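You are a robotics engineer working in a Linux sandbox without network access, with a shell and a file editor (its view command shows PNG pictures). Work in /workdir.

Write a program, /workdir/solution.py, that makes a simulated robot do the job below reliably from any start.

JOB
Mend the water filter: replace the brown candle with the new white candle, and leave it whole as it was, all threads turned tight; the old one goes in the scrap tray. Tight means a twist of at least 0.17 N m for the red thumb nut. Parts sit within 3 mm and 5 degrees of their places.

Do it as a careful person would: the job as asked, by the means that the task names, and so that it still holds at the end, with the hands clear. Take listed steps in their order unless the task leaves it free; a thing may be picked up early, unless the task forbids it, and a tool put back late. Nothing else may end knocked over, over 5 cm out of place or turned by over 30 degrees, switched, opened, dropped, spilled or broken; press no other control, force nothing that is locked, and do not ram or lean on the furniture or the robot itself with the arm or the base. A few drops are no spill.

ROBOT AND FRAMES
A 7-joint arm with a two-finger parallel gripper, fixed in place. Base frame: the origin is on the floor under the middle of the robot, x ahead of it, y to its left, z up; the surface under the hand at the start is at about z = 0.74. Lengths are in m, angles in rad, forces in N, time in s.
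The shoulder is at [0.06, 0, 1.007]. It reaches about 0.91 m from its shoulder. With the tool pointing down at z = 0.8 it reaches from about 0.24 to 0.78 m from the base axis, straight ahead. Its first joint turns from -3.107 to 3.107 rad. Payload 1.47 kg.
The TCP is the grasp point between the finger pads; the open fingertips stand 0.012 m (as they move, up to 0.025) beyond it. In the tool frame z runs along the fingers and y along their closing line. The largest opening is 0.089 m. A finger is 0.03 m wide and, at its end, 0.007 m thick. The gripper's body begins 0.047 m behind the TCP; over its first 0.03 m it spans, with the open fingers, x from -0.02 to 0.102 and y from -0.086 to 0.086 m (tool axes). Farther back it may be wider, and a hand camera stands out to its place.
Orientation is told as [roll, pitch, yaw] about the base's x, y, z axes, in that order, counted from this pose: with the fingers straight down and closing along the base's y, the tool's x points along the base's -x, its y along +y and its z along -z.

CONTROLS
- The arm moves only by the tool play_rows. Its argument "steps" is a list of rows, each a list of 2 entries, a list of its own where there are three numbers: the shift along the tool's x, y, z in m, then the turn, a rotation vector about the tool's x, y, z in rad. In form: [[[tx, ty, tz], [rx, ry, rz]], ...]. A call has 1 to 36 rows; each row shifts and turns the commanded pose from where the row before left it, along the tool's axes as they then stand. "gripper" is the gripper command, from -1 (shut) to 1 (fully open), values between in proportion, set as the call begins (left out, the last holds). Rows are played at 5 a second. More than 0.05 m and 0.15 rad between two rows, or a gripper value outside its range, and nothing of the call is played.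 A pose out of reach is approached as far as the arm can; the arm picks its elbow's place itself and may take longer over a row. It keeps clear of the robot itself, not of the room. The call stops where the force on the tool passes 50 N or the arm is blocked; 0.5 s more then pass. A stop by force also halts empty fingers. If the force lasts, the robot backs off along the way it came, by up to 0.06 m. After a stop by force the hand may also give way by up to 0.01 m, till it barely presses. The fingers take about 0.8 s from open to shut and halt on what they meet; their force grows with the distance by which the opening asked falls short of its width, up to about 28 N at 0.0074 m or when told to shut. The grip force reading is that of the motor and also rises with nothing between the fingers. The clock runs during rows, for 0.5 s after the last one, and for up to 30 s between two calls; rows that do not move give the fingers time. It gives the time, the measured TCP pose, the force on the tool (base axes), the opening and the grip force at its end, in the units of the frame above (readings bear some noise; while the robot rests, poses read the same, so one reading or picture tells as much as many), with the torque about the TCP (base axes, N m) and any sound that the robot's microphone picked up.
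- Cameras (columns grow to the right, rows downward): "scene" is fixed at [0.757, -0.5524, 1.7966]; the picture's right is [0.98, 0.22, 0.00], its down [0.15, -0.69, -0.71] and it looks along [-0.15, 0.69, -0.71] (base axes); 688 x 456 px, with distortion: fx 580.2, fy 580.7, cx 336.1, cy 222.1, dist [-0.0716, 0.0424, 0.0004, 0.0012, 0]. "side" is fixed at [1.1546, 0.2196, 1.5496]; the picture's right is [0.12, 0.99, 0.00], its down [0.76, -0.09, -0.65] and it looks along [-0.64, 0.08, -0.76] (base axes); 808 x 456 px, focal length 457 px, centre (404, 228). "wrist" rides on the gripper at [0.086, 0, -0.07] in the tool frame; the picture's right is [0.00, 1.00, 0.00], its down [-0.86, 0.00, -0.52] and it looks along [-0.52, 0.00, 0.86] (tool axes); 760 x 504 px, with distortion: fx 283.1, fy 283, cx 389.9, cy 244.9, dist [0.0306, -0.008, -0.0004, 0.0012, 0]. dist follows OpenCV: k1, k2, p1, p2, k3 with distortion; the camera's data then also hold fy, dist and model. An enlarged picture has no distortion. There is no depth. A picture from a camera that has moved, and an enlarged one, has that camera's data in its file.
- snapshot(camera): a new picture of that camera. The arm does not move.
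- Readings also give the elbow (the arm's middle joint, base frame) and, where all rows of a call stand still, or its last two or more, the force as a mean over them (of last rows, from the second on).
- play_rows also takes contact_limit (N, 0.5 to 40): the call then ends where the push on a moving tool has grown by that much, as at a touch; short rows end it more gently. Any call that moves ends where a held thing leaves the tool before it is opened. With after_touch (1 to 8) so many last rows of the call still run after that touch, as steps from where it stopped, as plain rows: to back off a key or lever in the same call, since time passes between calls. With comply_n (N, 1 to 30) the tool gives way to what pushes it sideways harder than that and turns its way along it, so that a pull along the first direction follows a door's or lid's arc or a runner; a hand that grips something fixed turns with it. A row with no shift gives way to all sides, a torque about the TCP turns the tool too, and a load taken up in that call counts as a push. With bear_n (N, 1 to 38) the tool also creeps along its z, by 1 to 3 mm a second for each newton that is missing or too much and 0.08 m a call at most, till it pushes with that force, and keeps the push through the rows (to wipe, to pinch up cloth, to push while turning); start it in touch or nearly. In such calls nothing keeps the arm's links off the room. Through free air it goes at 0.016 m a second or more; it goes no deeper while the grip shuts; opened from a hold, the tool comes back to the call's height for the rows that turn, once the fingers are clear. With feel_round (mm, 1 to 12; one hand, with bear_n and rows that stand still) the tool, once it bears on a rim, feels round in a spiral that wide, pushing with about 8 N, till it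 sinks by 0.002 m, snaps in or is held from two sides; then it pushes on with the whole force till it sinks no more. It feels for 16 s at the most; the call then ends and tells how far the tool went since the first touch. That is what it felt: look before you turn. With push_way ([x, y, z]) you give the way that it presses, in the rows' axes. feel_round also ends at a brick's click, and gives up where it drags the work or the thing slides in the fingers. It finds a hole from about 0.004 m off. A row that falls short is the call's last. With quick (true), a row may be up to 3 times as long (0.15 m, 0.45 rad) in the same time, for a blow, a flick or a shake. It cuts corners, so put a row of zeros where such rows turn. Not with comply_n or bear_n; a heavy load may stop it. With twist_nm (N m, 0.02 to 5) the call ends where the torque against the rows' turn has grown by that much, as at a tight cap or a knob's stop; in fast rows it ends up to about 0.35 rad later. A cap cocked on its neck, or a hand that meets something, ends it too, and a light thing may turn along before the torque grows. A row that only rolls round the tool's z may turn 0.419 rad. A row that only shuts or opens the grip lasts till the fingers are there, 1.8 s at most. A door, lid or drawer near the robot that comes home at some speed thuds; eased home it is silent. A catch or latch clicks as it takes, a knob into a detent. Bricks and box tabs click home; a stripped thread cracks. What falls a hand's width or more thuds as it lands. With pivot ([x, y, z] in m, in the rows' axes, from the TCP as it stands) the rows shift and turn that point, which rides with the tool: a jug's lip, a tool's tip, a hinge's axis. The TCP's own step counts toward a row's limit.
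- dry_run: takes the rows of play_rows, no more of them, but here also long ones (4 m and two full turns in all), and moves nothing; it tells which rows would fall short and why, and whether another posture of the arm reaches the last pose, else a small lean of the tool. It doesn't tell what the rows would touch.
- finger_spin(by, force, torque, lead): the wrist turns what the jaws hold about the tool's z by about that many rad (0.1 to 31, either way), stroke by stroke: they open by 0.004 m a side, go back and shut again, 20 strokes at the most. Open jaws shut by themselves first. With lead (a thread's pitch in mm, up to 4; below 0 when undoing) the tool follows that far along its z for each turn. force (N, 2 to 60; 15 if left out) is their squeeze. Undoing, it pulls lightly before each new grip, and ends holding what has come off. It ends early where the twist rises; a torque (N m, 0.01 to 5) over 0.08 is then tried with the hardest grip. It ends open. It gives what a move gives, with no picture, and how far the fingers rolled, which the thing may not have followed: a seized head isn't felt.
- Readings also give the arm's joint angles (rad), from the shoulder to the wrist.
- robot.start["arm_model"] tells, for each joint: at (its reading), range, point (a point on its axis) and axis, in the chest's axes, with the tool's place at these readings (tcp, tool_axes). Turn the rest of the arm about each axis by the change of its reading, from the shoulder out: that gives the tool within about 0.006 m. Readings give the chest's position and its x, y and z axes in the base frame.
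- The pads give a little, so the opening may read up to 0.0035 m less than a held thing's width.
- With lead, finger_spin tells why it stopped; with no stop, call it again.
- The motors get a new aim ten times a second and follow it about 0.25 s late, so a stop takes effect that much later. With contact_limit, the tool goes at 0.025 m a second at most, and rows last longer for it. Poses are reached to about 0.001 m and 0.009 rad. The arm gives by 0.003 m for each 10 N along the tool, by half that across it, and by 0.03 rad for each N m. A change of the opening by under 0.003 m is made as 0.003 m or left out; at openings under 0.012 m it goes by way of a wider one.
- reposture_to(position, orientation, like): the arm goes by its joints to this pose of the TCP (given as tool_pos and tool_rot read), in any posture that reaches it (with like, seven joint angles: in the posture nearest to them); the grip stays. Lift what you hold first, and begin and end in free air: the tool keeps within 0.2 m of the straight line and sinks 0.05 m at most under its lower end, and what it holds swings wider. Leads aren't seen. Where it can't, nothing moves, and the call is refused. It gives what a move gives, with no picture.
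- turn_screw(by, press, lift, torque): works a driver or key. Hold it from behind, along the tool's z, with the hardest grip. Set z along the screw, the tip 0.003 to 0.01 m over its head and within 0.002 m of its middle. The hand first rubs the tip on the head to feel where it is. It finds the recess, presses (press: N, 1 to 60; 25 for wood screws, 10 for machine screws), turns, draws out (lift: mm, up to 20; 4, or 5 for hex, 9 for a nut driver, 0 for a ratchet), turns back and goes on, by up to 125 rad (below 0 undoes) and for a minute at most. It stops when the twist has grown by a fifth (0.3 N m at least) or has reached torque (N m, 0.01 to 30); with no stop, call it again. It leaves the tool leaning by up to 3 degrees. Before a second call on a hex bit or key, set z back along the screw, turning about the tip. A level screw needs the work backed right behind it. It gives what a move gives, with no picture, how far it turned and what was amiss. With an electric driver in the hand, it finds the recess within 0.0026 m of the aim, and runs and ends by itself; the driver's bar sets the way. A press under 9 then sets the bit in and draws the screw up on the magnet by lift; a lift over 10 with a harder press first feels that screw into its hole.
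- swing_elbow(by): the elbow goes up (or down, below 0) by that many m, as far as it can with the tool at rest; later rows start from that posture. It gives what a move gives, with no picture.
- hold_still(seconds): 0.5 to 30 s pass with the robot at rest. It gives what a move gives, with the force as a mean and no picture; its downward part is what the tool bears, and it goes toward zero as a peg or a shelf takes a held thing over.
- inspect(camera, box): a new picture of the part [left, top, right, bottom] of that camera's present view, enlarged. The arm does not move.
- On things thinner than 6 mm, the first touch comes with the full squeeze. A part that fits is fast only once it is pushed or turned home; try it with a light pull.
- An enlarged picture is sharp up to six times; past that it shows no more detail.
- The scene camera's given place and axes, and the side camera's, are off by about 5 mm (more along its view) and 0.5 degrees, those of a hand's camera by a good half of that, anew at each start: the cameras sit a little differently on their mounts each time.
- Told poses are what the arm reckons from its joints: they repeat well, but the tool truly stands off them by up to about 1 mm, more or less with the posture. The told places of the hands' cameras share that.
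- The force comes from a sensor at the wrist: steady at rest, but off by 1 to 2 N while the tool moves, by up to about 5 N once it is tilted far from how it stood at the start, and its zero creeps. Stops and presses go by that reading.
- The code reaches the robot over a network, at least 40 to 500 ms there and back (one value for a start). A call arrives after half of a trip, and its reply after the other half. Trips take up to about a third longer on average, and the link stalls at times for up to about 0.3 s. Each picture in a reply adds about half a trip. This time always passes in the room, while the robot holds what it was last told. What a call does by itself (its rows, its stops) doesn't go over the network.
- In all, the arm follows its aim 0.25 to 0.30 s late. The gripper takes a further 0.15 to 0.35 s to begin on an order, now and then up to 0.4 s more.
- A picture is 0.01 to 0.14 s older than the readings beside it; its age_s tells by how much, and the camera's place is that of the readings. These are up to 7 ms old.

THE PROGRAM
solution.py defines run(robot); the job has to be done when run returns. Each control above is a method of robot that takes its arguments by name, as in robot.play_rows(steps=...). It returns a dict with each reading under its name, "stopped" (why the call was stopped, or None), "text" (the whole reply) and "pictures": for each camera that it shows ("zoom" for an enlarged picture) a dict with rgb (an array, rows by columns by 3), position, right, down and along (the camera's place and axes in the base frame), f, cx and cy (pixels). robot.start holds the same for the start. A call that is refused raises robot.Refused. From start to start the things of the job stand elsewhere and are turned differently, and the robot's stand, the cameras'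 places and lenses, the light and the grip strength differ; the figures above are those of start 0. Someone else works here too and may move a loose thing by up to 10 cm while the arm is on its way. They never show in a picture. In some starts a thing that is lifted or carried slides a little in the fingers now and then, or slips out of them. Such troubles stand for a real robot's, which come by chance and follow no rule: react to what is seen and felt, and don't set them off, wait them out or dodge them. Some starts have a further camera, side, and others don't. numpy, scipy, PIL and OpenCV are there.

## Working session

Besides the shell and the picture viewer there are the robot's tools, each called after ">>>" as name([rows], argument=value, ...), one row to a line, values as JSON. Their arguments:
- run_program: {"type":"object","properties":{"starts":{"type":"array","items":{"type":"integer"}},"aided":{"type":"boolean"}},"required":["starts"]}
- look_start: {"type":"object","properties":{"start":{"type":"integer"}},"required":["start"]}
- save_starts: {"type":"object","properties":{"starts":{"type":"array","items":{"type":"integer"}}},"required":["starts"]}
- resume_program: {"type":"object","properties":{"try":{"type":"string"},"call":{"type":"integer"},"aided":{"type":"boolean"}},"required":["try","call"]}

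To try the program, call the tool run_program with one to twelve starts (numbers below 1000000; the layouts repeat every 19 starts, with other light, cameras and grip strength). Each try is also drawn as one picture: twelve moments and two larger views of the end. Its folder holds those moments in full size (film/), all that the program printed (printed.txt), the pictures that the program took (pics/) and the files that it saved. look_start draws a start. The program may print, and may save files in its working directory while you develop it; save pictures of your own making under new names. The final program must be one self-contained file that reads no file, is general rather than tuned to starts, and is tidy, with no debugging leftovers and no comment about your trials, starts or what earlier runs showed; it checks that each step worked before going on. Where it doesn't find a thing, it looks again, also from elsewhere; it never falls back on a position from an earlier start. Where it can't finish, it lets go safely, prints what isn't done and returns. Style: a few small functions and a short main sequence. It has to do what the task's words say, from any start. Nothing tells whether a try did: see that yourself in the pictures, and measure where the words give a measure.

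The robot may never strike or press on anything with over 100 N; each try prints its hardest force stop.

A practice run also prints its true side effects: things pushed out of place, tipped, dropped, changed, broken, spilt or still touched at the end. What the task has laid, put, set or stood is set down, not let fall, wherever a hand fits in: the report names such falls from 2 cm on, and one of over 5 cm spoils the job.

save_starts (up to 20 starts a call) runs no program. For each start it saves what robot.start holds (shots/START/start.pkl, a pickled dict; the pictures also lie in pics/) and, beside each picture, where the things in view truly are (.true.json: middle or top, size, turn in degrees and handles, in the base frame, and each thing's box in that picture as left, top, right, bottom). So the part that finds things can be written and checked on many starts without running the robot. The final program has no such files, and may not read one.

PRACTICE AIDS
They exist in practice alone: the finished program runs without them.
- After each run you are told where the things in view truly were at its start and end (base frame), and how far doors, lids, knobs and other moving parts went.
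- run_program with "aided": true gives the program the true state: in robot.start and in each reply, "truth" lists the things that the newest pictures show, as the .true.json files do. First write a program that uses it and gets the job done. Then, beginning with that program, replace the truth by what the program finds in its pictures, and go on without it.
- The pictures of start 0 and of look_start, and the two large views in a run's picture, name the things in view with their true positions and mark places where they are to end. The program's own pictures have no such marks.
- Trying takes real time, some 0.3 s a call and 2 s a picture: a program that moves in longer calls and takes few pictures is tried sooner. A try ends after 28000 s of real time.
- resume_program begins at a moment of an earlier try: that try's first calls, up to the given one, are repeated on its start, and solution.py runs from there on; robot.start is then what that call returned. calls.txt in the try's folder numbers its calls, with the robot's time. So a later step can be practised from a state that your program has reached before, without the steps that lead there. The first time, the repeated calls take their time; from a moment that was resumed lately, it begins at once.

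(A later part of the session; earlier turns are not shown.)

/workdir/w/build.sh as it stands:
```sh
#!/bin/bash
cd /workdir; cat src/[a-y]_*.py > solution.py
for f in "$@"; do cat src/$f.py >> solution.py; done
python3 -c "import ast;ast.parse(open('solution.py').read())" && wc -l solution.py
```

```bash
cd /workdir; cat src/b_sight.py
```

```text
# ---------------------------------------------------------------- pictures

def ramp(values, low, high):
    return np.clip((values - low) / (high - low), 0, 1)


def grey_gains(rgb):
    """The channel gains that turn the table, the bluest of the pale things in view, plain grey."""
    pixels = rgb.reshape(-1, 3) + 1.0
    pale = pixels[(pixels.min(1) > 100) & (pixels.max(1) < 1.4 * pixels.min(1))]
    warmth = np.log(pale[:, 0] / pale[:, 2])
    table = np.median(pale[warmth < np.percentile(warmth, 10) + 0.04], axis=0)
    return table[1] / table


def colour_maps(rgb):
    """How much each pixel is of each colour, from 0 to 1."""
    r, g, b = cv2.split(cv2.GaussianBlur(rgb, (0, 0), 0.6))
    warmth, hue = (r - b) / (r + 15), (g - b) / np.maximum(r - b, 1)
    strong, grey = ramp(warmth, 0.3, 0.55), ramp(abs(warmth), 0.075, 0.045) * ramp(g, 70, 100)
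    streaks = np.hypot(*np.gradient(np.log(cv2.GaussianBlur(g, (0, 0), 1.4) + 10)))
    return {
        'red': ramp((r - g) / (r + 15), 0.1, 0.36) * ramp(hue, 0.26, 0.14),
        'brown': strong * ramp(hue, 0.14, 0.24) * ramp(hue, 0.56, 0.46),
        'brass': strong * ramp(hue, 0.42, 0.58),
        'blue': np.maximum(ramp((b - r) / (b + 40), 0.17, 0.36), ramp(b - r, 15, 32) * ramp(b, 85, 110)),
        'white': ramp(warmth, 0.02, 0.085) * ramp(warmth, 0.4, 0.28) * ramp(g, 40, 70),
        'black': ramp(g, 85, 52) * ramp(abs(r - b) / (g + 30), 0.25, 0.15),
        'glass': cv2.blur(grey * ramp(streaks, 0.004, 0.012), (9, 9)),
        'table': grey,
    }


def camera_pose(picture):
    pose = frame(picture['position'])
    axes = np.column_stack([picture['right'], picture['down'], picture['along']])
    pose[:3, :3] = Rotation.from_matrix(axes).as_matrix()
    return pose


class View:
    """A picture, its camera, and the solids that ride with the camera and stand in its way."""

    def __init__(self, picture, gains, mount=np.eye(4), hand=()):
        self.camera, self.hand = camera_pose(picture) @ mount, list(hand)
        self.focal = np.array([picture['f'], picture.get('fy') or picture['f']])
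        self.centre = np.array([picture['cx'], picture['cy']])
        self.dist = np.zeros(5) if picture.get('dist') is None else np.array(picture['dist'], float)
        self.rgb = np.float32(picture['rgb']) * np.float32(gains)
        self.size = np.array(self.rgb.shape[1::-1])
        self.maps = colour_maps(self.rgb)

    def project(self, points, camera=None):
        """The pixels of the points, and the size of a pixel at each, in m."""
        camera = self.camera if camera is None else camera
        local = (np.atleast_2d(points) - camera[:3, 3]) @ camera[:3, :3]
        depth = np.maximum(local[:, 2], 1e-3)
        x, y = np.clip(local[:, :2].T / depth, -1.8, 1.8)
        k1, k2, p1, p2, k3 = self.dist
        r2 = np.minimum(x * x + y * y, 3)
        bulge = 1 + r2 * (k1 + r2 * (k2 + r2 * k3))
        flat = np.column_stack([x * bulge + 2 * p1 * x * y + p2 * (r2 + 2 * x * x),
                                y * bulge + 2 * p2 * x * y + p1 * (r2 + 2 * y * y)])
        return flat * self.focal + self.centre, depth / self.focal[0]

    def at_height(self, pixel, z):
        """The point at height z that a pixel shows."""
        flat = ((np.array(pixel, float) - self.centre) / self.focal).reshape(1, 1, 2)
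        ray = self.camera[:3, :3] @ np.append(cv2.undistortPoints(flat, np.eye(3), self.dist), 1)
        return self.camera[:3, 3] + ray * (z - self.camera[2, 3]) / min(ray[2], -1e-3)

    def sight(self, points, others):
        """Which points lie in the picture and behind no other solid, and the colour that each lies on."""
        pixels = self.project(points)[0]
        nearest, colours = np.full(len(pixels), np.inf), np.full(len(pixels), None)
        for solid, pose in [*others, *self.hand]:
            if not solid.hollow:
                back = inv(pose)
                begins = solid.crossed(apply(back, self.camera[:3, 3]), apply(back, points))
                colours[begins < nearest] = solid.colour
                nearest = np.minimum(nearest, begins)
        return ((pixels > 2) & (pixels < self.size - 3)).all(1) & (nearest > 0.996), colours

    def sample(self, image, pixels):
        return cv2.remap(image, np.float32(pixels), None, cv2.INTER_LINEAR, borderMode=cv2.BORDER_REPLICATE)

    def blobs(self, colour, least=12):
        """The middles and areas, in pixels, of the patches of a colour."""
        _, _, stats, middles = cv2.connectedComponentsWithStats(np.uint8(self.maps[colour] > 0.5))
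        return [(pixel, area) for pixel, area in zip(middles[1:], stats[1:, cv2.CC_STAT_AREA]) if area >= least]

    def cover(self, solids, pose):
        """A quick measure of how well the insides of the solids have their colours."""
        return sum(self.sample(self.maps[solid.colour], self.project(apply(pose, solid.inside))[0][None]).mean()
                   for solid in solids if solid.traced or solid.colour == 'glass')

    def outline(self, solid, pose, count=64):
        """Points round a solid's outline, in its own frame, and the outward normals in the picture."""
        pixels = self.project(apply(pose, solid.points))[0]
        start = cv2.convexHull(np.float32(pixels), returnPoints=False).ravel()
        end = np.roll(start, -1)
        side = pixels[end] - pixels[start]
        length = norm(side, axis=1) + 1e-9
        run = np.cumsum(length)
        along = (np.arange(count) + 0.5) / count * run[-1]
        k = np.searchsorted(run, along)
        share = ((run[k] - along) / length[k])[:, None]
        points = solid.points[start[k]] * share + solid.points[end[k]] * (1 - share)
        return points, side[k, ::-1] * [1, -1] / length[k, None]

    def edges(self, colour, pixels, normals, span, alike):
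        """How far along each normal the colour ends, in pixels within span, and whether it does.

        Where the ground is of a like colour, a step in brightness counts as its end.
        """
        ticks, pace = np.arange(-20, 21), max(span / 16, 0.5)
        lines = pixels[:, None] + normals[:, None] * (ticks * pace)[:, None]
        width = 4 if pace < 1 else 2
        shade, rgb = self.sample(self.maps[colour], lines), self.sample(self.rgb, lines)

        def mean(values, inner, outer):
            kernel = np.float32([[inner] * width + [0] + [outer] * width]) / width
            return cv2.filter2D(values, -1, kernel, borderType=cv2.BORDER_REPLICATE)
        step = mean(shade, 1, 0) * ramp(abs(mean(np.log(rgb[..., 1] + 10), 1, -1)), 0, 0.12)
        drop = np.maximum(mean(shade, 1, -1), 0.8 * step * alike[:, None])
        best = (drop * np.exp(-(ticks * pace / span) ** 2 / 2)).argmax(1)
        weight = ((np.gradient(rgb, axis=1) ** 2).sum(2) + 1e-6) * (abs(ticks - ticks[best, None]) <= width)
        return (weight @ ticks) / weight.sum(1) * pace, drop[np.arange(len(best)), best] > 0.35

    def matches(self, solids, pose, others, reach):
        """For each solid in sight: outline points, normals, edge pixels, and which have an edge."""
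        for solid in traced(solids):
            points, normals = self.outline(solid, pose)
            rest = [*others, *((other, pose) for other in solids if other is not solid)]
            seen, ground = self.sight(apply(pose, points), rest)
            seen &= self.sight(apply(pose, 0.94 * points + 0.06 * solid.points.mean(0)), rest)[0]
            pixels, scale = self.project(apply(pose, points))
            if seen.sum() >= 6 and min(cv2.minAreaRect(np.float32(pixels))[1]) * scale.mean() > 0.003:
                points, normals, pixels = points[seen], normals[seen], pixels[seen]
                offset, found = self.edges(solid.colour, pixels, normals, max(reach / scale.mean(), 2.5),
                                           ground[seen] == solid.colour)
                yield points, normals, pixels + normals * offset[:, None], found


FINE = (0.012, 0.012, 0.008, 0.005, 0.003, 0.002, 0.0015, 0.0015)
COARSE = (0.016, 0.01, 0.005)
FLAT = (0.01, 0.01, 0, 0, 0, 0.2)
RESTING = (0.01, 0.01, 0.002, 0, 0, 0.2)
FREE = (0.01, 0.01, 0.004, 0.15, 0.15, 0.3)
PEGGED = (0.0003, 0.0003, 0.005, 0, 0, 0.005)
SCORE = itemgetter(0)


def fit(views, solids, pose, slack, others=(), axes=np.eye(4), mount_slack=(0,) * 6, reaches=FINE):
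    """Move the pose till the outlines of the solids lie on the edges in the pictures.

    slack tells how far it may shift along and turn about the given axes, mount_slack the same for
    the camera on its mount. Gives the share of the outlines that fits, the pose and the mount.
    """
    slack = np.array([*slack, *mount_slack], float)
    told, local = [view.camera for view in views], inv(axes) @ pose

    def state(x):
        steps = (x * slack).reshape(4, 3)
        return axes @ moved(local, *steps[:2]), moved(np.eye(4), *steps[2:])

    def misfit(x, pairs):
        pose, mount = state(x)
        gaps = []
        for view, camera, points, normals, goal, _ in pairs:
            pixels, scale = view.project(apply(pose, points), camera @ mount)
            gaps.append(((pixels - goal) * normals).sum(1) * scale / np.hypot(0.0002, 0.6 * scale))
        return np.concatenate(gaps)

    x, free, score = np.zeros(12), np.flatnonzero(slack), 0.0
    for reach in reaches:
        pose, mount = state(x)
        for view, camera in zip(views, told):
            view.camera = camera @ mount
        pairs = [(view, camera, *match) for view, camera in zip(views, told)
                 for match in view.matches(solids, pose, others, reach)]
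        if not pairs:
            return 0.0, pose, mount
        found, gap = np.concatenate([pair[-1] for pair in pairs]), misfit(x, pairs)
        slope = np.column_stack([misfit(x + 0.01 * np.eye(12)[k], pairs) - gap for k in free]) / 0.01
        step = np.zeros(len(free))
        for _ in range(4):
            weight = 0.1 * found / (1 + ((gap + slope @ step) * 0.0008 / reach) ** 2)
            step = -np.linalg.solve(slope.T * weight @ slope + np.eye(len(free)), slope.T * weight @ gap + x[free])
        x[free] += step
        score = (found & (abs(gap + slope @ step) < 3)).sum() / (len(found) + 10)
    return score, *state(x)


def buried(solids, pose, others):
    """Whether a thing at this pose would lie well inside the filter's base."""
    points = apply(pose, np.concatenate([solid.inside for solid in traced(solids)]))
    return any(other.contains(apply(inv(place), points)).mean() > 0.15 for other, place in others if other is PLINTH)


def pick_of(scored, count):
    """Of (score, pose) pairs, the best few poses of each tilt."""
    poses = []
    for _, pose in sorted(scored, key=SCORE, reverse=True):
        if sum(abs(tilt(pose) - tilt(other)) < 0.25 for other in poses) < count:
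            poses.append(pose)
    return poses


def best_fit(views, solids, guesses, slack, others=(), axes=np.eye(4)):
    """The best score and pose that any of the guesses leads to."""
    rough = [fit(views, solids, guess, slack, others, axes, reaches=COARSE)[:2] for guess in guesses]
    rough = [(score, pose) for score, pose in rough if not buried(solids, pose, others)]
    fine = [fit(views, solids, pose, slack, others, axes, reaches=FINE[2:])[:2] for pose in pick_of(rough, 5)]
    return max((found for found in fine if not buried(solids, found[1], others)), default=(0.0, NOWHERE),
               key=lambda found: found[0] + 0.2 * sum(view.cover(solids, found[1]) for view in views))
```

```bash
cd /workdir; cat src/z_debug.py | head -130; w/build.sh z_debug
```

```text
# ================= DEBUG
import time as _time, functools as _ft
from PIL import Image as _Image
_S = {'job': None, 'n': 0, 'depth': 0, 'truth': {}}
def _clock(): return _S['job'].arm.reading['clock'] if _S['job'] else 0
def _log(*a):
    with open('log.txt', 'a') as f: print('%6.1f' % _clock(), ' ' * _S['depth'], *a, file=f)
_print = print
def print(*a, **k):
    if 'file' not in k: _log('PRINT', *a); a = ('%.0f' % _clock(), *a)
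    _print(*a, **k)
def _p(pose): return None if pose is None else '(%.4f %.4f %.4f y%.2f t%.2f)' % (*pose[:3, 3], heading(pose[:3, 0]), tilt(pose))
def _draw(v, solids, pose, others=()):
    im = np.clip(v.rgb, 0, 255).astype(np.uint8).copy()
    for pts, n, goal, found in v.matches(solids, pose, others, 0.0015):
        for (u, w), f in zip(v.project(apply(pose, pts))[0], found):
            cv2.circle(im, (int(round(u)), int(round(w))), 1, (0, 255, 0) if f else (255, 0, 255), -1)
    return im
def _save(tag, views, solids, pose, others=()):
    _S['n'] += 1
    _Image.fromarray(np.hstack([_draw(v, solids, pose, others) for v in views])).save('d%03d_%s.jpg' % (_S['n'], tag.replace(' ', '_')), quality=80)
    return 'd%03d' % _S['n']
def _name(solids):
    return '+'.join(s.colour for s in solids[:2]) + ('+%d' % len(solids) if len(solids) > 3 else '')
_fit, _best = fit, best_fit
def fit(views, solids, pose, slack, others=(), axes=np.eye(4), mount_slack=(0,) * 6, reaches=FINE):
    r = _fit(views, solids, pose, slack, others, axes, mount_slack, reaches)
    if reaches is FINE:
        _log('fit', _name(solids), '%.2f' % r[0], _p(r[1]), 'd', ((r[1] - pose)[:3, 3] * 1000).round(1), _save(_name(solids), views[:2], solids, r[1], others),
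             *(['mount', (r[2][:3, 3] * 1000).round(1)] if mount_slack[0] else []))
    return r
def best_fit(views, solids, guesses, slack, others=(), axes=np.eye(4)):
    t = _time.process_time(); r = _best(views, solids, guesses, slack, others, axes)
    _log('best', _name(solids), len(guesses), '%.1fs %.2f' % (_time.process_time() - t, r[0]), _p(None if r[1] is None else inv(axes) @ r[1]), _save(_name(solids), views, solids, r[1], others) if r[1] is not None else '')
    return r
def _trace(cls, name):
    f = getattr(cls, name)
    def g(self, *a, **k):
        _log(name, *[x for x in a if isinstance(x, str)], _p(self.grip) if name in ('release', 'park', 'mount_part', 'scrap') else ''); _S['depth'] += 1
        try: return f(self, *a, **k)
        finally: _S['depth'] -= 1
    setattr(cls, name, g)
for _n in 'shove unwind survey search set_aside throw_out put_on screw run_down twist_home pick park scrap mount_part release back_off finish give_up'.split(): _trace(Fitter, _n)
_init = Fitter.__init__
class _Spy:
    def __init__(s, r): s._r = r
    def __getattr__(s, k):
        f = getattr(s._r, k)
        if k not in ('snapshot', 'inspect'): return f
        def g(**a):
            r = f(**a); _S['truth'] = r.get('truth') or []; return r
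        return g
def _i(self, robot): _init(self, _Spy(robot)); _S['job'] = self
def _true(name, pose):
    key = {'left nut': 'red thumb nut', 'right nut': 'red thumb nut', 'housing': 'filter housing', 'base': 'filter base', 'tray': 'scrap tray'}.get(name, name)
    c = apply(pose, (0, 0, corners(SHAPES[name])[:, 2].max() / 2))
    if name == 'base': c = apply(pose, (0, -0.0085, 0.074))
    T = sorted((t for t in _S['truth'] if t['name'] == key), key=lambda t: norm(np.array(t.get('centre', t.get('top'))) - c))
    if T: _log('   true', name, ((c - T[0].get('centre', T[0].get('top'))) * 1000).round(1), 'tilt', T[0].get('tilt'), round(np.degrees(tilt(pose))))
_put = Bench.put
def _pu(self, name, pose): _put(self, name, pose); _true(name, pose)
Bench.put = _pu
_cg = Fitter.check_grip
def _c(self): _cg(self); _true(self.held, self.arm.pose @ self.grip)
Fitter.check_grip = _c
Fitter.__init__ = _i
_play = Arm.play
def _pl(self, rows, **o):
    try: return _play(self, rows, **o)
    finally:
        r = self.reading
        if r['stopped'] or 'bear_n' in o or 'twist_nm' in o or abs(rows[0][1][2]) > 0.04 and self.width and not any(rows[0][0][:2]):
            if 'bear_n' in o: _log('  TEXT', ' '.join(l for l in r['text'].split('\n') if 'feel' in l or 'felt' in l or 'touch' in l)[:300])
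            _log('.', len(rows), *o.values(), r['tool_pos'], 'j7', r['joint angles'][-1], 'F', r['contact_force'], 'T', r['wrist_torque'][2], 'o', r['opening'], r['gripper_force'], (r['stopped'] or '')[:50])
Arm.play = _pl
# ---- state dumps
import pickle as _pk, zlib as _zl, sys as _sys, base64 as _b64
_S.update(calls=0, pics=0)
def _ga(s, k):
    f = getattr(s._r, k)
    if k in ('start', 'Refused'): return f
    def g(**a):
        _S['calls'] += 1
        r = f(**a)
        if k in ('snapshot', 'inspect'): _S['truth'] = r.get('truth') or []; _S['pics'] += 1
        return r
    return g
_Spy.__getattr__ = _ga
def _state(j):
    return dict(poses=dict(j.bench.poses), ground=_zl.compress(j.bench.ground.tobytes()), gains=j.gains, mount=j.mount, held=j.held, grip=j.grip,
                width=j.arm.width, perch=j.perch, reading={k: v for k, v in j.arm.reading.items() if k not in ('pictures', 'truth', 'arm_model')}, calls=_S['calls'])
def _dump(**rec):
    with open('recs.pkl', 'ab') as f: _pk.dump(rec, f)
_picture = Scout.picture
def _pic(self, *a, **k):
    st = _state(self); v = _picture(self, *a, **k)
    fr = _sys._getframe(1); chain = []
    while fr and len(chain) < 8: chain.append((fr.f_code.co_name, fr.f_locals.get('name') if isinstance(fr.f_locals.get('name'), str) else None)); fr = fr.f_back
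    _dump(kind='pic', pic=_S['pics'], chain=chain, state=st, truth=_S['truth'], n=_S['n'] + 1)
    return v
Scout.picture = _pic
def _mark(name):
    f = getattr(Fitter, name)
    def g(self, *a):
        _dump(kind='step', step=(name, *[getattr(x, '__name__', x) for x in a]), state=_state(self)); _log('CALL', _S['calls']); return f(self, *a)
    setattr(Fitter, name, g)
for _n in 'set_aside throw_out put_on screw finish'.split(): _mark(_n)
def _restore(j, st):
    j.bench.poses = dict(st['poses']); j.bench.ground = np.frombuffer(_zl.decompress(st['ground']), np.uint8).reshape(GRID.shape[:2]).copy()
    j.gains, j.mount, j.held, j.grip, j.arm.width = st['gains'], st['mount'], st['held'], st['grip'], st['width']
_ch = Fitter.choose
def _choose(self, name, options, *a):
    t = _time.process_time(); r = _ch(self, name, options, *a)
    _log('choose', len(options), '%.1fs cost %.3f' % (_time.process_time() - t, r[0]), np.round(r[1][:3, 3], 3), np.round(angles(r[1]), 2)); return r
Fitter.choose = _choose
1390 solution.py
```

>>> run_program(starts=[108,109,110,111,112,113,114,115,116,117])

```text
start 108: the program ran to its end; ended at 898 s after 557 calls; force stops 0; side effects: none; picture: runs/025_start108/film.png
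truly, at the start (base frame, m): filter base middle [0.476, 0.314, 0.814], turned -22.0 degrees; white candle middle [0.397, 0.442, 0.78], turned -13.0 degrees; filter housing middle [0.479, 0.321, 0.821], turned -22.0 degrees; red thumb nut middle [0.436, 0.338, 0.88], turned -22.0 degrees; red thumb nut middle [0.522, 0.304, 0.88], turned -22.0 degrees; brown candle middle [0.479, 0.321, 0.81], turned -22.0 degrees; scrap tray top [0.625, 0.171, 0.744], turned -18.0 degrees; milk powder sachet middle [0.446, 0.212, 0.748], turned -22.0 degrees; scrap tray middle [0.625, 0.171, 0.751], turned -18.0 degrees
truly, at the end (base frame, m): filter base middle [0.475, 0.311, 0.814], turned -23.0 degrees; white candle middle [0.478, 0.318, 0.81], turned -58.0 degrees; filter housing middle [0.478, 0.318, 0.821], turned -23.0 degrees; red thumb nut middle [0.436, 0.337, 0.88], turned 62.0 degrees; red thumb nut middle [0.521, 0.3, 0.88], turned 162.0 degrees; brown candle middle [0.625, 0.171, 0.784], turned -21.0 degrees; scrap tray top [0.625, 0.171, 0.744], turned -18.0 degrees; milk powder sachet middle [0.445, 0.21, 0.748], turned -21.0 degrees; scrap tray middle [0.625, 0.171, 0.751], turned -18.0 degrees
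truly, parts that move: locking tongue turns from 0 (shut) to 60 (open) degrees: -6 at the start, -6 to -6 on the way, -6 at the end; locking tab turns from 0 (shut) to 90 (open) degrees: -0 at the start, -0 to -0 on the way, -0 at the end; cardboard box lid turns from 0 (shut) to 180 (open) degrees: 179.5 at the start, 179.5 to 179.5 on the way, 179.5 at the end; tuck flap turns from 0 (shut) to 90 (open) degrees: 3 at the start, 3 to 3 on the way, 3 at the end; lamp shade turns from -50 (shut) to 40 (open) degrees: 0 at the start, 0 to 0 on the way, 0 at the end; lamp gooseneck turns from -70 (shut) to 70 (open) degrees: -0 at the start, -0 to -0 on the way, -0 at the end
898 The filter is mended.

start 109: the program ran to its end; ended at 981 s after 568 calls; force stops 0; side effects: none; picture: runs/025_start109/film.png
truly, at the start (base frame, m): filter base middle [0.675, 0.259, 0.814], turned -57.0 degrees; white candle middle [0.553, 0.415, 0.78], turned -60.0 degrees; filter housing middle [0.682, 0.263, 0.821], turned -57.0 degrees; red thumb nut middle [0.656, 0.302, 0.88], turned -57.0 degrees; red thumb nut middle [0.707, 0.225, 0.88], turned -57.0 degrees; brown candle middle [0.682, 0.263, 0.81], turned -57.0 degrees; scrap tray top [0.821, 0.159, 0.744], turned -31.0 degrees; milk powder sachet middle [0.593, 0.192, 0.748], turned -57.0 degrees; water filter leaflet middle [0.626, 0.597, 0.883], turned -42.0 degrees
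truly, at the end (base frame, m): filter base middle [0.674, 0.258, 0.814], turned -58.0 degrees; white candle middle [0.68, 0.262, 0.81], turned -30.0 degrees; filter housing middle [0.681, 0.262, 0.821], turned -58.0 degrees; red thumb nut middle [0.656, 0.301, 0.88], turned 120.0 degrees; red thumb nut middle [0.705, 0.223, 0.88], turned 102.0 degrees; brown candle middle [0.831, 0.16, 0.784], turned -177.0 degrees; scrap tray top [0.821, 0.159, 0.744], turned -31.0 degrees; milk powder sachet middle [0.591, 0.192, 0.748], turned -56.0 degrees; scrap tray middle [0.821, 0.159, 0.751], turned -31.0 degrees
truly, parts that move: locking tab turns from 0 (shut) to 90 (open) degrees: -0 at the start, -0 to -0 on the way, -0 at the end; locking tongue turns from 0 (shut) to 60 (open) degrees: -6 at the start, -6 to -6 on the way, -6 at the end; lamp shade turns from -50 (shut) to 40 (open) degrees: 0 at the start, 0 to 0 on the way, 0 at the end; lamp gooseneck turns from -70 (shut) to 70 (open) degrees: -0 at the start, -0 to -0 on the way, -0 at the end; cardboard box lid turns from 0 (shut) to 180 (open) degrees: 179.5 at the start, 179.5 to 179.5 on the way, 179.5 at the end; tuck flap turns from 0 (shut) to 90 (open) degrees: 3 at the start, 3 to 3 on the way, 3 at the end
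981 The filter is mended.

start 110: the program ran to its end; ended at 928 s after 564 calls; force stops 0; side effects: none; picture: runs/025_start110/film.png
truly, at the start (base frame, m): filter base middle [0.528, 0.283, 0.814], turned -70.0 degrees; white candle middle [0.404, 0.42, 0.78], turned -17.0 degrees; filter housing middle [0.535, 0.286, 0.821], turned -70.0 degrees; red thumb nut middle [0.519, 0.329, 0.88], turned -70.0 degrees; red thumb nut middle [0.551, 0.242, 0.88], turned -70.0 degrees; brown candle middle [0.535, 0.286, 0.81], turned -70.0 degrees; scrap tray top [0.651, 0.133, 0.744], turned -55.0 degrees; lamp shade middle [0.292, 0.807, 0.979], turned to 0.0 degrees (shut -50.0, open 40.0); lamp gooseneck middle [0.229, 0.841, 0.967], turned to -0.0 degrees (shut -70.0, open 70.0); water filter leaflet middle [0.508, 0.589, 0.883], turned -47.0 degrees; lamp neck middle [0.182, 0.871, 0.913], turned to 0.2 degrees (shut -35.0, open 30.0)
truly, at the end (base frame, m): filter base middle [0.528, 0.283, 0.814], turned -70.0 degrees; white candle middle [0.535, 0.285, 0.81], turned 12.0 degrees; filter housing middle [0.534, 0.286, 0.821], turned -70.0 degrees; red thumb nut middle [0.519, 0.329, 0.88], turned 50.0 degrees; red thumb nut middle [0.551, 0.242, 0.88], turned 60.0 degrees; brown candle middle [0.651, 0.133, 0.784], turned -70.0 degrees; scrap tray top [0.651, 0.133, 0.744], turned -55.0 degrees; milk powder sachet middle [0.432, 0.236, 0.748], turned -70.0 degrees; scrap tray middle [0.651, 0.133, 0.751], turned -55.0 degrees; water filter leaflet middle [0.508, 0.589, 0.883], turned -47.0 degrees
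truly, parts that move: lamp shade turns from -50 (shut) to 40 (open) degrees: 0 at the start, 0 to 0 on the way, 0 at the end; lamp gooseneck turns from -70 (shut) to 70 (open) degrees: -0 at the start, -0 to -0 on the way, -0 at the end; lamp neck turns from -35 (shut) to 30 (open) degrees: 0.2 at the start, 0.2 to 0.2 on the way, 0.2 at the end; locking tongue turns from 0 (shut) to 60 (open) degrees: -6 at the start, -6 to -6 on the way, -6 at the end; locking tab turns from 0 (shut) to 90 (open) degrees: -0 at the start, -0 to -0 on the way, -0 at the end; cardboard box lid turns from 0 (shut) to 180 (open) degrees: 179.5 at the start, 179.5 to 179.5 on the way, 179.5 at the end; tuck flap turns from 0 (shut) to 90 (open) degrees: 3 at the start, 3 to 3 on the way, 3 at the end; lamp button slides from 0 (shut) to 3 (open) mm: -0 at the start, -0 to -0 on the way, -0 at the end
928 The filter is mended.

start 111: the program ran to its end; ended at 1053 s after 608 calls; force stops 0; side effects: none; picture: runs/025_start111/film.png
truly, at the start (base frame, m): filter base middle [0.579, 0.288, 0.814], turned -46.0 degrees; white candle middle [0.501, 0.396, 0.78], turned -18.0 degrees; filter housing middle [0.584, 0.293, 0.821], turned -46.0 degrees; red thumb nut middle [0.553, 0.326, 0.88], turned -46.0 degrees; red thumb nut middle [0.616, 0.26, 0.88], turned -46.0 degrees; brown candle middle [0.584, 0.293, 0.81], turned -46.0 degrees; scrap tray top [0.713, 0.191, 0.744], turned 145.0 degrees; milk powder sachet middle [0.513, 0.173, 0.748], turned -58.0 degrees
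truly, at the end (base frame, m): filter base middle [0.577, 0.286, 0.814], turned -46.0 degrees; white candle middle [0.583, 0.292, 0.81], turned -48.0 degrees; filter housing middle [0.583, 0.292, 0.821], turned -46.0 degrees; red thumb nut middle [0.551, 0.325, 0.88], turned 131.0 degrees; red thumb nut middle [0.615, 0.259, 0.88], turned -82.0 degrees; brown candle middle [0.713, 0.189, 0.784], turned -17.0 degrees; scrap tray top [0.713, 0.191, 0.744], turned 145.0 degrees; milk powder sachet middle [0.513, 0.173, 0.748], turned -58.0 degrees; scrap tray middle [0.713, 0.191, 0.751], turned 145.0 degrees; water filter leaflet middle [0.55, 0.553, 0.883], turned -45.0 degrees; can of kidney beans middle [0.832, 0.423, 0.908], turned 65.0 degrees
truly, parts that move: locking tongue turns from 0 (shut) to 60 (open) degrees: -6 at the start, -6 to -6 on the way, -6 at the end; locking tab turns from 0 (shut) to 90 (open) degrees: -0 at the start, -0 to -0 on the way, -0 at the end; cardboard box lid turns from 0 (shut) to 180 (open) degrees: 179.5 at the start, 179.5 to 179.5 on the way, 179.5 at the end; tuck flap turns from 0 (shut) to 90 (open) degrees: 3 at the start, 3 to 3 on the way, 3 at the end; lamp shade turns from -50 (shut) to 40 (open) degrees: 0 at the start, 0 to 0 on the way, 0 at the end
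379 The housing: it slipped in the fingers. Trying again.
1053 The filter is mended.

start 112: the program ran to its end; ended at 967 s after 557 calls; force stops 0; side effects: none; picture: runs/025_start112/film.png
truly, at the start (base frame, m): filter base middle [0.59, 0.209, 0.814], turned -47.0 degrees; white candle middle [0.46, 0.294, 0.78], turned -55.0 degrees; filter housing middle [0.595, 0.215, 0.821], turned -47.0 degrees; red thumb nut middle [0.564, 0.248, 0.88], turned -47.0 degrees; red thumb nut middle [0.627, 0.181, 0.88], turned -47.0 degrees; brown candle middle [0.595, 0.215, 0.81], turned -47.0 degrees; scrap tray top [0.771, 0.102, 0.744], turned -29.0 degrees; water filter leaflet middle [0.55, 0.482, 0.883], turned -45.0 degrees; milk powder sachet middle [0.513, 0.103, 0.748], turned -57.0 degrees
truly, at the end (base frame, m): filter base middle [0.589, 0.208, 0.814], turned -49.0 degrees; white candle middle [0.594, 0.214, 0.81], turned -57.0 degrees; filter housing middle [0.594, 0.214, 0.821], turned -48.0 degrees; red thumb nut middle [0.564, 0.248, 0.88], turned 95.0 degrees; red thumb nut middle [0.625, 0.179, 0.88], turned 138.0 degrees; brown candle middle [0.759, 0.102, 0.784], turned -47.0 degrees; scrap tray top [0.771, 0.102, 0.744], turned -29.0 degrees; milk powder sachet middle [0.513, 0.103, 0.748], turned -57.0 degrees; water filter leaflet middle [0.55, 0.482, 0.883], turned -45.0 degrees; can of kidney beans middle [0.831, 0.352, 0.908], turned 65.0 degrees; scrap tray middle [0.771, 0.102, 0.751], turned -29.0 degrees
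truly, parts that move: locking tongue turns from 0 (shut) to 60 (open) degrees: -6 at the start, -6 to -6 on the way, -6 at the end; locking tab turns from 0 (shut) to 90 (open) degrees: -0 at the start, -0 to -0 on the way, -0 at the end; cardboard box lid turns from 0 (shut) to 180 (open) degrees: 179.5 at the start, 179.5 to 179.5 on the way, 179.5 at the end; tuck flap turns from 0 (shut) to 90 (open) degrees: 3 at the start, 3 to 3 on the way, 3 at the end; lamp shade turns from -50 (shut) to 40 (open) degrees: 0 at the start, 0 to 0 on the way, 0 at the end
967 The filter is mended.

start 113: the program ran to its end; ended at 1067 s after 554 calls; force stops 0; side effects: none; picture: runs/025_start113/film.png
truly, at the start (base frame, m): filter base middle [0.588, 0.297, 0.814], turned -35.0 degrees; white candle middle [0.506, 0.43, 0.78], turned -36.0 degrees; filter housing middle [0.592, 0.303, 0.821], turned -35.0 degrees; red thumb nut middle [0.554, 0.33, 0.88], turned -35.0 degrees; red thumb nut middle [0.63, 0.277, 0.88], turned -35.0 degrees; brown candle middle [0.592, 0.303, 0.81], turned -35.0 degrees; scrap tray top [0.803, 0.18, 0.744], turned -32.0 degrees; milk powder sachet middle [0.535, 0.205, 0.748], turned -36.0 degrees
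truly, at the end (base frame, m): filter base middle [0.586, 0.296, 0.814], turned -35.0 degrees; white candle middle [0.591, 0.302, 0.81], turned -82.0 degrees; filter housing middle [0.591, 0.302, 0.821], turned -34.0 degrees; red thumb nut middle [0.553, 0.329, 0.88], turned 106.0 degrees; red thumb nut middle [0.628, 0.276, 0.88], turned 157.0 degrees; brown candle middle [0.798, 0.182, 0.784], turned -156.0 degrees; scrap tray top [0.803, 0.18, 0.744], turned -32.0 degrees; milk powder sachet middle [0.533, 0.204, 0.748], turned -36.0 degrees; water filter leaflet middle [0.565, 0.571, 0.883], turned -45.0 degrees; scrap tray middle [0.803, 0.18, 0.751], turned -32.0 degrees
truly, parts that move: locking tongue turns from 0 (shut) to 60 (open) degrees: -6 at the start, -6 to -6 on the way, -6 at the end; locking tab turns from 0 (shut) to 90 (open) degrees: -0 at the start, -0 to -0 on the way, -0 at the end; cardboard box lid turns from 0 (shut) to 180 (open) degrees: 179.5 at the start, 179.5 to 179.5 on the way, 179.5 at the end; tuck flap turns from 0 (shut) to 90 (open) degrees: 3 at the start, 3 to 3 on the way, 3 at the end; lamp shade turns from -50 (shut) to 40 (open) degrees: 0 at the start, 0 to 0 on the way, 0 at the end
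1066 The filter is mended.

start 114: the program ran to its end; ended at 951 s after 556 calls; force stops 0; side effects: none; picture: runs/025_start114/film.png
truly, at the start (base frame, m): filter base middle [0.61, 0.288, 0.814], turned -49.0 degrees; white candle middle [0.502, 0.402, 0.78], turned -48.0 degrees; filter housing middle [0.616, 0.293, 0.821], turned -49.0 degrees; red thumb nut middle [0.586, 0.328, 0.88], turned -49.0 degrees; red thumb nut middle [0.646, 0.258, 0.88], turned -49.0 degrees; brown candle middle [0.616, 0.293, 0.81], turned -49.0 degrees; scrap tray top [0.789, 0.212, 0.744], turned -29.0 degrees
truly, at the end (base frame, m): filter base middle [0.61, 0.288, 0.814], turned -50.0 degrees; white candle middle [0.616, 0.293, 0.81], turned -49.0 degrees; filter housing middle [0.615, 0.294, 0.821], turned -50.0 degrees; red thumb nut middle [0.586, 0.328, 0.88], turned 96.0 degrees; red thumb nut middle [0.645, 0.258, 0.88], turned 166.0 degrees; brown candle middle [0.783, 0.213, 0.784], turned -140.0 degrees; scrap tray top [0.789, 0.212, 0.744], turned -29.0 degrees; milk powder sachet middle [0.536, 0.212, 0.748], turned -49.0 degrees; scrap tray middle [0.789, 0.212, 0.751], turned -29.0 degrees; water filter leaflet middle [0.569, 0.584, 0.883], turned -44.0 degrees
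truly, parts that move: locking tongue turns from 0 (shut) to 60 (open) degrees: -6 at the start, -6 to -6 on the way, -6 at the end; locking tab turns from 0 (shut) to 90 (open) degrees: -0 at the start, -0 to -0 on the way, -0 at the end; cardboard box lid turns from 0 (shut) to 180 (open) degrees: 179.5 at the start, 179.5 to 179.5 on the way, 179.5 at the end; tuck flap turns from 0 (shut) to 90 (open) degrees: 3 at the start, 3 to 3 on the way, 3 at the end; lamp shade turns from -50 (shut) to 40 (open) degrees: 0 at the start, 0 to 0 on the way, 0 at the end
951 The filter is mended.

start 115: the program ran to its end; ended at 1003 s after 553 calls; force stops 0; side effects: none; picture: runs/025_start115/film.png
truly, at the start (base frame, m): filter base middle [0.566, 0.185, 0.814], turned -42.0 degrees; white candle middle [0.488, 0.342, 0.78], turned -69.0 degrees; filter housing middle [0.572, 0.191, 0.821], turned -42.0 degrees; red thumb nut middle [0.537, 0.222, 0.88], turned -42.0 degrees; red thumb nut middle [0.606, 0.16, 0.88], turned -42.0 degrees; brown candle middle [0.572, 0.191, 0.81], turned -42.0 degrees; scrap tray top [0.748, 0.057, 0.744], turned -22.0 degrees; milk powder sachet middle [0.503, 0.1, 0.748], turned -42.0 degrees; water filter leaflet middle [0.549, 0.519, 0.883], turned -42.0 degrees; scrap tray middle [0.748, 0.057, 0.751], turned -22.0 degrees
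truly, at the end (base frame, m): filter base middle [0.565, 0.184, 0.814], turned -42.0 degrees; white candle middle [0.57, 0.19, 0.81], turned -119.0 degrees; filter housing middle [0.57, 0.19, 0.821], turned -42.0 degrees; red thumb nut middle [0.536, 0.221, 0.88], turned 100.0 degrees; red thumb nut middle [0.604, 0.159, 0.88], turned 147.0 degrees; brown candle middle [0.748, 0.057, 0.784], turned -42.0 degrees; scrap tray top [0.748, 0.057, 0.744], turned -22.0 degrees; milk powder sachet middle [0.502, 0.099, 0.748], turned -42.0 degrees; scrap tray middle [0.748, 0.057, 0.751], turned -22.0 degrees
truly, parts that move: locking tongue turns from 0 (shut) to 60 (open) degrees: -6 at the start, -6 to -6 on the way, -6 at the end; locking tab turns from 0 (shut) to 90 (open) degrees: -0 at the start, -0 to -0 on the way, -0 at the end; cardboard box lid turns from 0 (shut) to 180 (open) degrees: 179.5 at the start, 179.5 to 179.5 on the way, 179.5 at the end; tuck flap turns from 0 (shut) to 90 (open) degrees: 3 at the start, 3 to 3 on the way, 3 at the end; lamp shade turns from -50 (shut) to 40 (open) degrees: 0 at the start, 0 to 0 on the way, 0 at the end; lamp gooseneck turns from -70 (shut) to 70 (open) degrees: -0 at the start, -0 to -0 on the way, -0 at the end
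1003 The filter is mended.

start 116: the program ran to its end; ended at 1104 s after 576 calls; force stops 0; side effects: none; picture: runs/025_start116/film.png
truly, at the start (base frame, m): filter base middle [0.615, 0.326, 0.814], turned -45.0 degrees; white candle middle [0.477, 0.384, 0.78], turned -47.0 degrees; filter housing middle [0.621, 0.331, 0.821], turned -45.0 degrees; red thumb nut middle [0.588, 0.364, 0.88], turned -45.0 degrees; red thumb nut middle [0.653, 0.299, 0.88], turned -45.0 degrees; brown candle middle [0.621, 0.331, 0.81], turned -45.0 degrees; scrap tray top [0.727, 0.224, 0.744], turned -44.0 degrees
truly, at the end (base frame, m): filter base middle [0.614, 0.325, 0.814], turned -45.0 degrees; white candle middle [0.619, 0.331, 0.81], turned -38.0 degrees; filter housing middle [0.62, 0.331, 0.821], turned -46.0 degrees; red thumb nut middle [0.587, 0.364, 0.88], turned -148.0 degrees; red thumb nut middle [0.652, 0.298, 0.88], turned -91.0 degrees; brown candle middle [0.728, 0.225, 0.784], turned -15.0 degrees; scrap tray top [0.727, 0.224, 0.744], turned -44.0 degrees; milk powder sachet middle [0.513, 0.244, 0.748], turned -57.0 degrees; scrap tray middle [0.727, 0.224, 0.751], turned -44.0 degrees; can of kidney beans middle [0.831, 0.494, 0.908], turned 65.0 degrees; water filter leaflet middle [0.55, 0.624, 0.883], turned -45.0 degrees
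truly, parts that move: locking tongue turns from 0 (shut) to 60 (open) degrees: -6 at the start, -6 to -6 on the way, -6 at the end; locking tab turns from 0 (shut) to 90 (open) degrees: -0 at the start, -0 to -0 on the way, -0 at the end; cardboard box lid turns from 0 (shut) to 180 (open) degrees: 179.5 at the start, 179.5 to 179.5 on the way, 179.5 at the end; tuck flap turns from 0 (shut) to 90 (open) degrees: 3 at the start, 3 to 3 on the way, 3 at the end; lamp shade turns from -50 (shut) to 40 (open) degrees: 0 at the start, 0 to 0 on the way, 0 at the end; lamp gooseneck turns from -70 (shut) to 70 (open) degrees: -0 at the start, -0 to -0 on the way, -0 at the end
1104 The filter is mended.

start 117: the program ran to its end; ended at 1158 s after 563 calls; force stops 0; side effects: none; picture: runs/025_start117/film.png
truly, at the start (base frame, m): filter base middle [0.575, 0.161, 0.814], turned -45.0 degrees; white candle middle [0.469, 0.345, 0.78], turned -18.0 degrees; filter housing middle [0.581, 0.167, 0.821], turned -45.0 degrees; red thumb nut middle [0.549, 0.199, 0.88], turned -45.0 degrees; red thumb nut middle [0.613, 0.134, 0.88], turned -45.0 degrees; brown candle middle [0.581, 0.167, 0.81], turned -45.0 degrees; scrap tray top [0.742, 0.034, 0.744], turned -44.0 degrees; milk powder sachet middle [0.507, 0.08, 0.748], turned -46.0 degrees
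truly, at the end (base frame, m): filter base middle [0.573, 0.159, 0.814], turned -45.0 degrees; white candle middle [0.578, 0.165, 0.81], turned 29.0 degrees; filter housing middle [0.579, 0.165, 0.821], turned -45.0 degrees; red thumb nut middle [0.546, 0.197, 0.88], turned 108.0 degrees; red thumb nut middle [0.611, 0.132, 0.88], turned -127.0 degrees; brown candle middle [0.743, 0.034, 0.784], turned -45.0 degrees; scrap tray top [0.742, 0.034, 0.744], turned -44.0 degrees; milk powder sachet middle [0.506, 0.077, 0.748], turned -45.0 degrees; scrap tray middle [0.742, 0.034, 0.751], turned -44.0 degrees
truly, parts that move: locking tongue turns from 0 (shut) to 60 (open) degrees: -6 at the start, -6 to -6 on the way, -6 at the end; locking tab turns from 0 (shut) to 90 (open) degrees: -0 at the start, -0 to -0 on the way, -0 at the end; cardboard box lid turns from 0 (shut) to 180 (open) degrees: 179.5 at the start, 179.5 to 179.5 on the way, 179.5 at the end; tuck flap turns from 0 (shut) to 90 (open) degrees: 3 at the start, 3 to 3 on the way, 3 at the end; lamp shade turns from -50 (shut) to 40 (open) degrees: 0 at the start, 0 to 0 on the way, 0 at the end; lamp gooseneck turns from -70 (shut) to 70 (open) degrees: -0 at the start, -0 to -0 on the way, -0 at the end
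1158 The filter is mended.
```

```bash
cd /workdir; cp -r src src_bak4; for s in 108 111 117; do echo == $s; awk '/twist_home/{c++} c>=3' runs/025_start$s/log.txt | grep -E "twist_home| T " | cut -c1-170 | tail -22; done
```

```text
== 108
 846.1   twist_home left nut 
 860.3    . 1 [0.4355, 0.3362, 0.8994] j7 -2.349 F [-0.6, 2.5, 0.0] T 0.25 o 0.024 27.6 
 861.1    . 1 [0.4352, 0.3365, 0.8988] j7 -2.203 F [0.1, 3.4, 0.0] T 0.16 o 0.0236 27.8 
 861.9    . 1 [0.4349, 0.3367, 0.8986] j7 -2.058 F [-0.8, 4.2, 0.1] T 0.33 o 0.0232 27.5 
 862.7    . 1 [0.4346, 0.3371, 0.8983] j7 -1.915 F [-1.1, 3.4, 0.0] T 0.31 o 0.0236 27.7 
 863.5    . 1 [0.4353, 0.3368, 0.8984] j7 -1.768 F [0.3, 5.5, 0.1] T 0.24 o 0.024 28.0 
 868.0   twist_home right nut 
 883.0    . 1 [0.5194, 0.3005, 0.8994] j7 -2.332 F [-1.1, 2.9, 0.4] T 0.41 o 0.0236 27.3 
 883.8    . 1 [0.5189, 0.3005, 0.8987] j7 -2.182 F [-0.6, 3.3, 0.2] T 0.34 o 0.024 28.1 
 884.6    . 1 [0.5184, 0.3011, 0.8985] j7 -2.04 F [-0.6, 4.6, 0.1] T 0.24 o 0.0236 27.8 
 885.4    . 1 [0.5183, 0.3016, 0.8984] j7 -1.894 F [-0.7, 5.1, 0.2] T 0.24 o 0.0232 27.8 
== 111
 993.0   twist_home left nut 
1009.9    . 1 [0.5508, 0.3249, 0.9001] j7 -2.313 F [0.4, -0.6, 0.4] T 0.29 o 0.023 27.8 
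1010.7    . 1 [0.5504, 0.3249, 0.9001] j7 -2.173 F [-0.7, -0.6, 0.6] T 0.3 o 0.024 27.7 
1011.6    . 1 [0.5506, 0.3249, 0.9] j7 -2.03 F [0.3, -0.4, 0.3] T 0.15 o 0.024 28.1 
1012.4    . 1 [0.5507, 0.3248, 0.9] j7 -1.885 F [0.3, -0.2, 0.4] T 0.11 o 0.023 28.2 
1013.3    . 1 [0.5503, 0.3252, 0.9] j7 -1.749 F [-0.7, -0.3, 0.4] T 0.35 o 0.0237 28.5 
1014.1    . 1 [0.5512, 0.3239, 0.9] j7 -1.597 F [1.2, -1.3, 0.5] T 0.22 o 0.024 27.4 
1019.3   twist_home right nut 
1035.9    . 1 [0.6149, 0.2591, 0.8987] j7 -2.314 F [0.6, -0.6, -1.3] T 0.02 o 0.0237 27.7 
1036.7    . 1 [0.6146, 0.2591, 0.8987] j7 -2.185 F [-0.1, -0.3, -2.8] T 0.26 o 0.023 28.4 
1037.6    . 1 [0.6149, 0.2591, 0.8987] j7 -2.046 F [-2.5, -0.5, -4.8] T 0.35 o 0.023 27.9 
1038.4    . 1 [0.6147, 0.259, 0.8987] j7 -1.902 F [0.2, 0.0, -5.6] T 0.4 o 0.0237 26.9 
1039.3    . 1 [0.6153, 0.2581, 0.8986] j7 -1.758 F [-1.7, -2.2, -5.6] T 0.24 o 0.024 28.0 
== 117
1080.5   twist_home left nut 
1103.5    . 1 [0.5457, 0.1966, 0.9016] j7 -2.354 F [0.1, 0.2, 0.0] T 0.11 o 0.0237 28.0 
1104.7    . 1 [0.5458, 0.1966, 0.9015] j7 -2.211 F [0.0, -0.6, 0.4] T 0.2 o 0.023 27.9 
1105.8    . 1 [0.5457, 0.1967, 0.9015] j7 -2.07 F [0.1, -0.9, 0.4] T 0.26 o 0.0237 27.9 
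1106.9    . 1 [0.5457, 0.1967, 0.9015] j7 -1.92 F [0.6, 0.1, 0.3] T 0.22 o 0.024 28.1 
1108.2    . 1 [0.5456, 0.1969, 0.9014] j7 -1.77 F [0.3, -0.2, 0.2] T 0.1 o 0.0237 27.4 
1109.4    . 1 [0.5456, 0.1974, 0.9015] j7 -1.63 F [1.1, 0.9, 0.4] T 0.34 o 0.0237 28.5 
1114.4   twist_home right nut 
1137.0    . 1 [0.6108, 0.1322, 0.9001] j7 -2.351 F [0.5, 2.3, 0.2] T 0.26 o 0.024 27.9 
1138.1    . 1 [0.6109, 0.1322, 0.9001] j7 -2.21 F [1.0, 2.4, 0.0] T 0.13 o 0.0237 27.8 
1139.3    . 1 [0.6118, 0.1316, 0.9] j7 -2.066 F [1.0, 2.2, 0.3] T 0.18 o 0.023 27.5 
1140.5    . 1 [0.6118, 0.1314, 0.9] j7 -1.923 F [0.5, 0.8, 0.1] T 0.34 o 0.0237 27.6 
1141.7    . 1 [0.6118, 0.1313, 0.8999] j7 -1.78 F [-0.5, -0.8, 0.7] T 0.32 o 0.0237 27.8 
```

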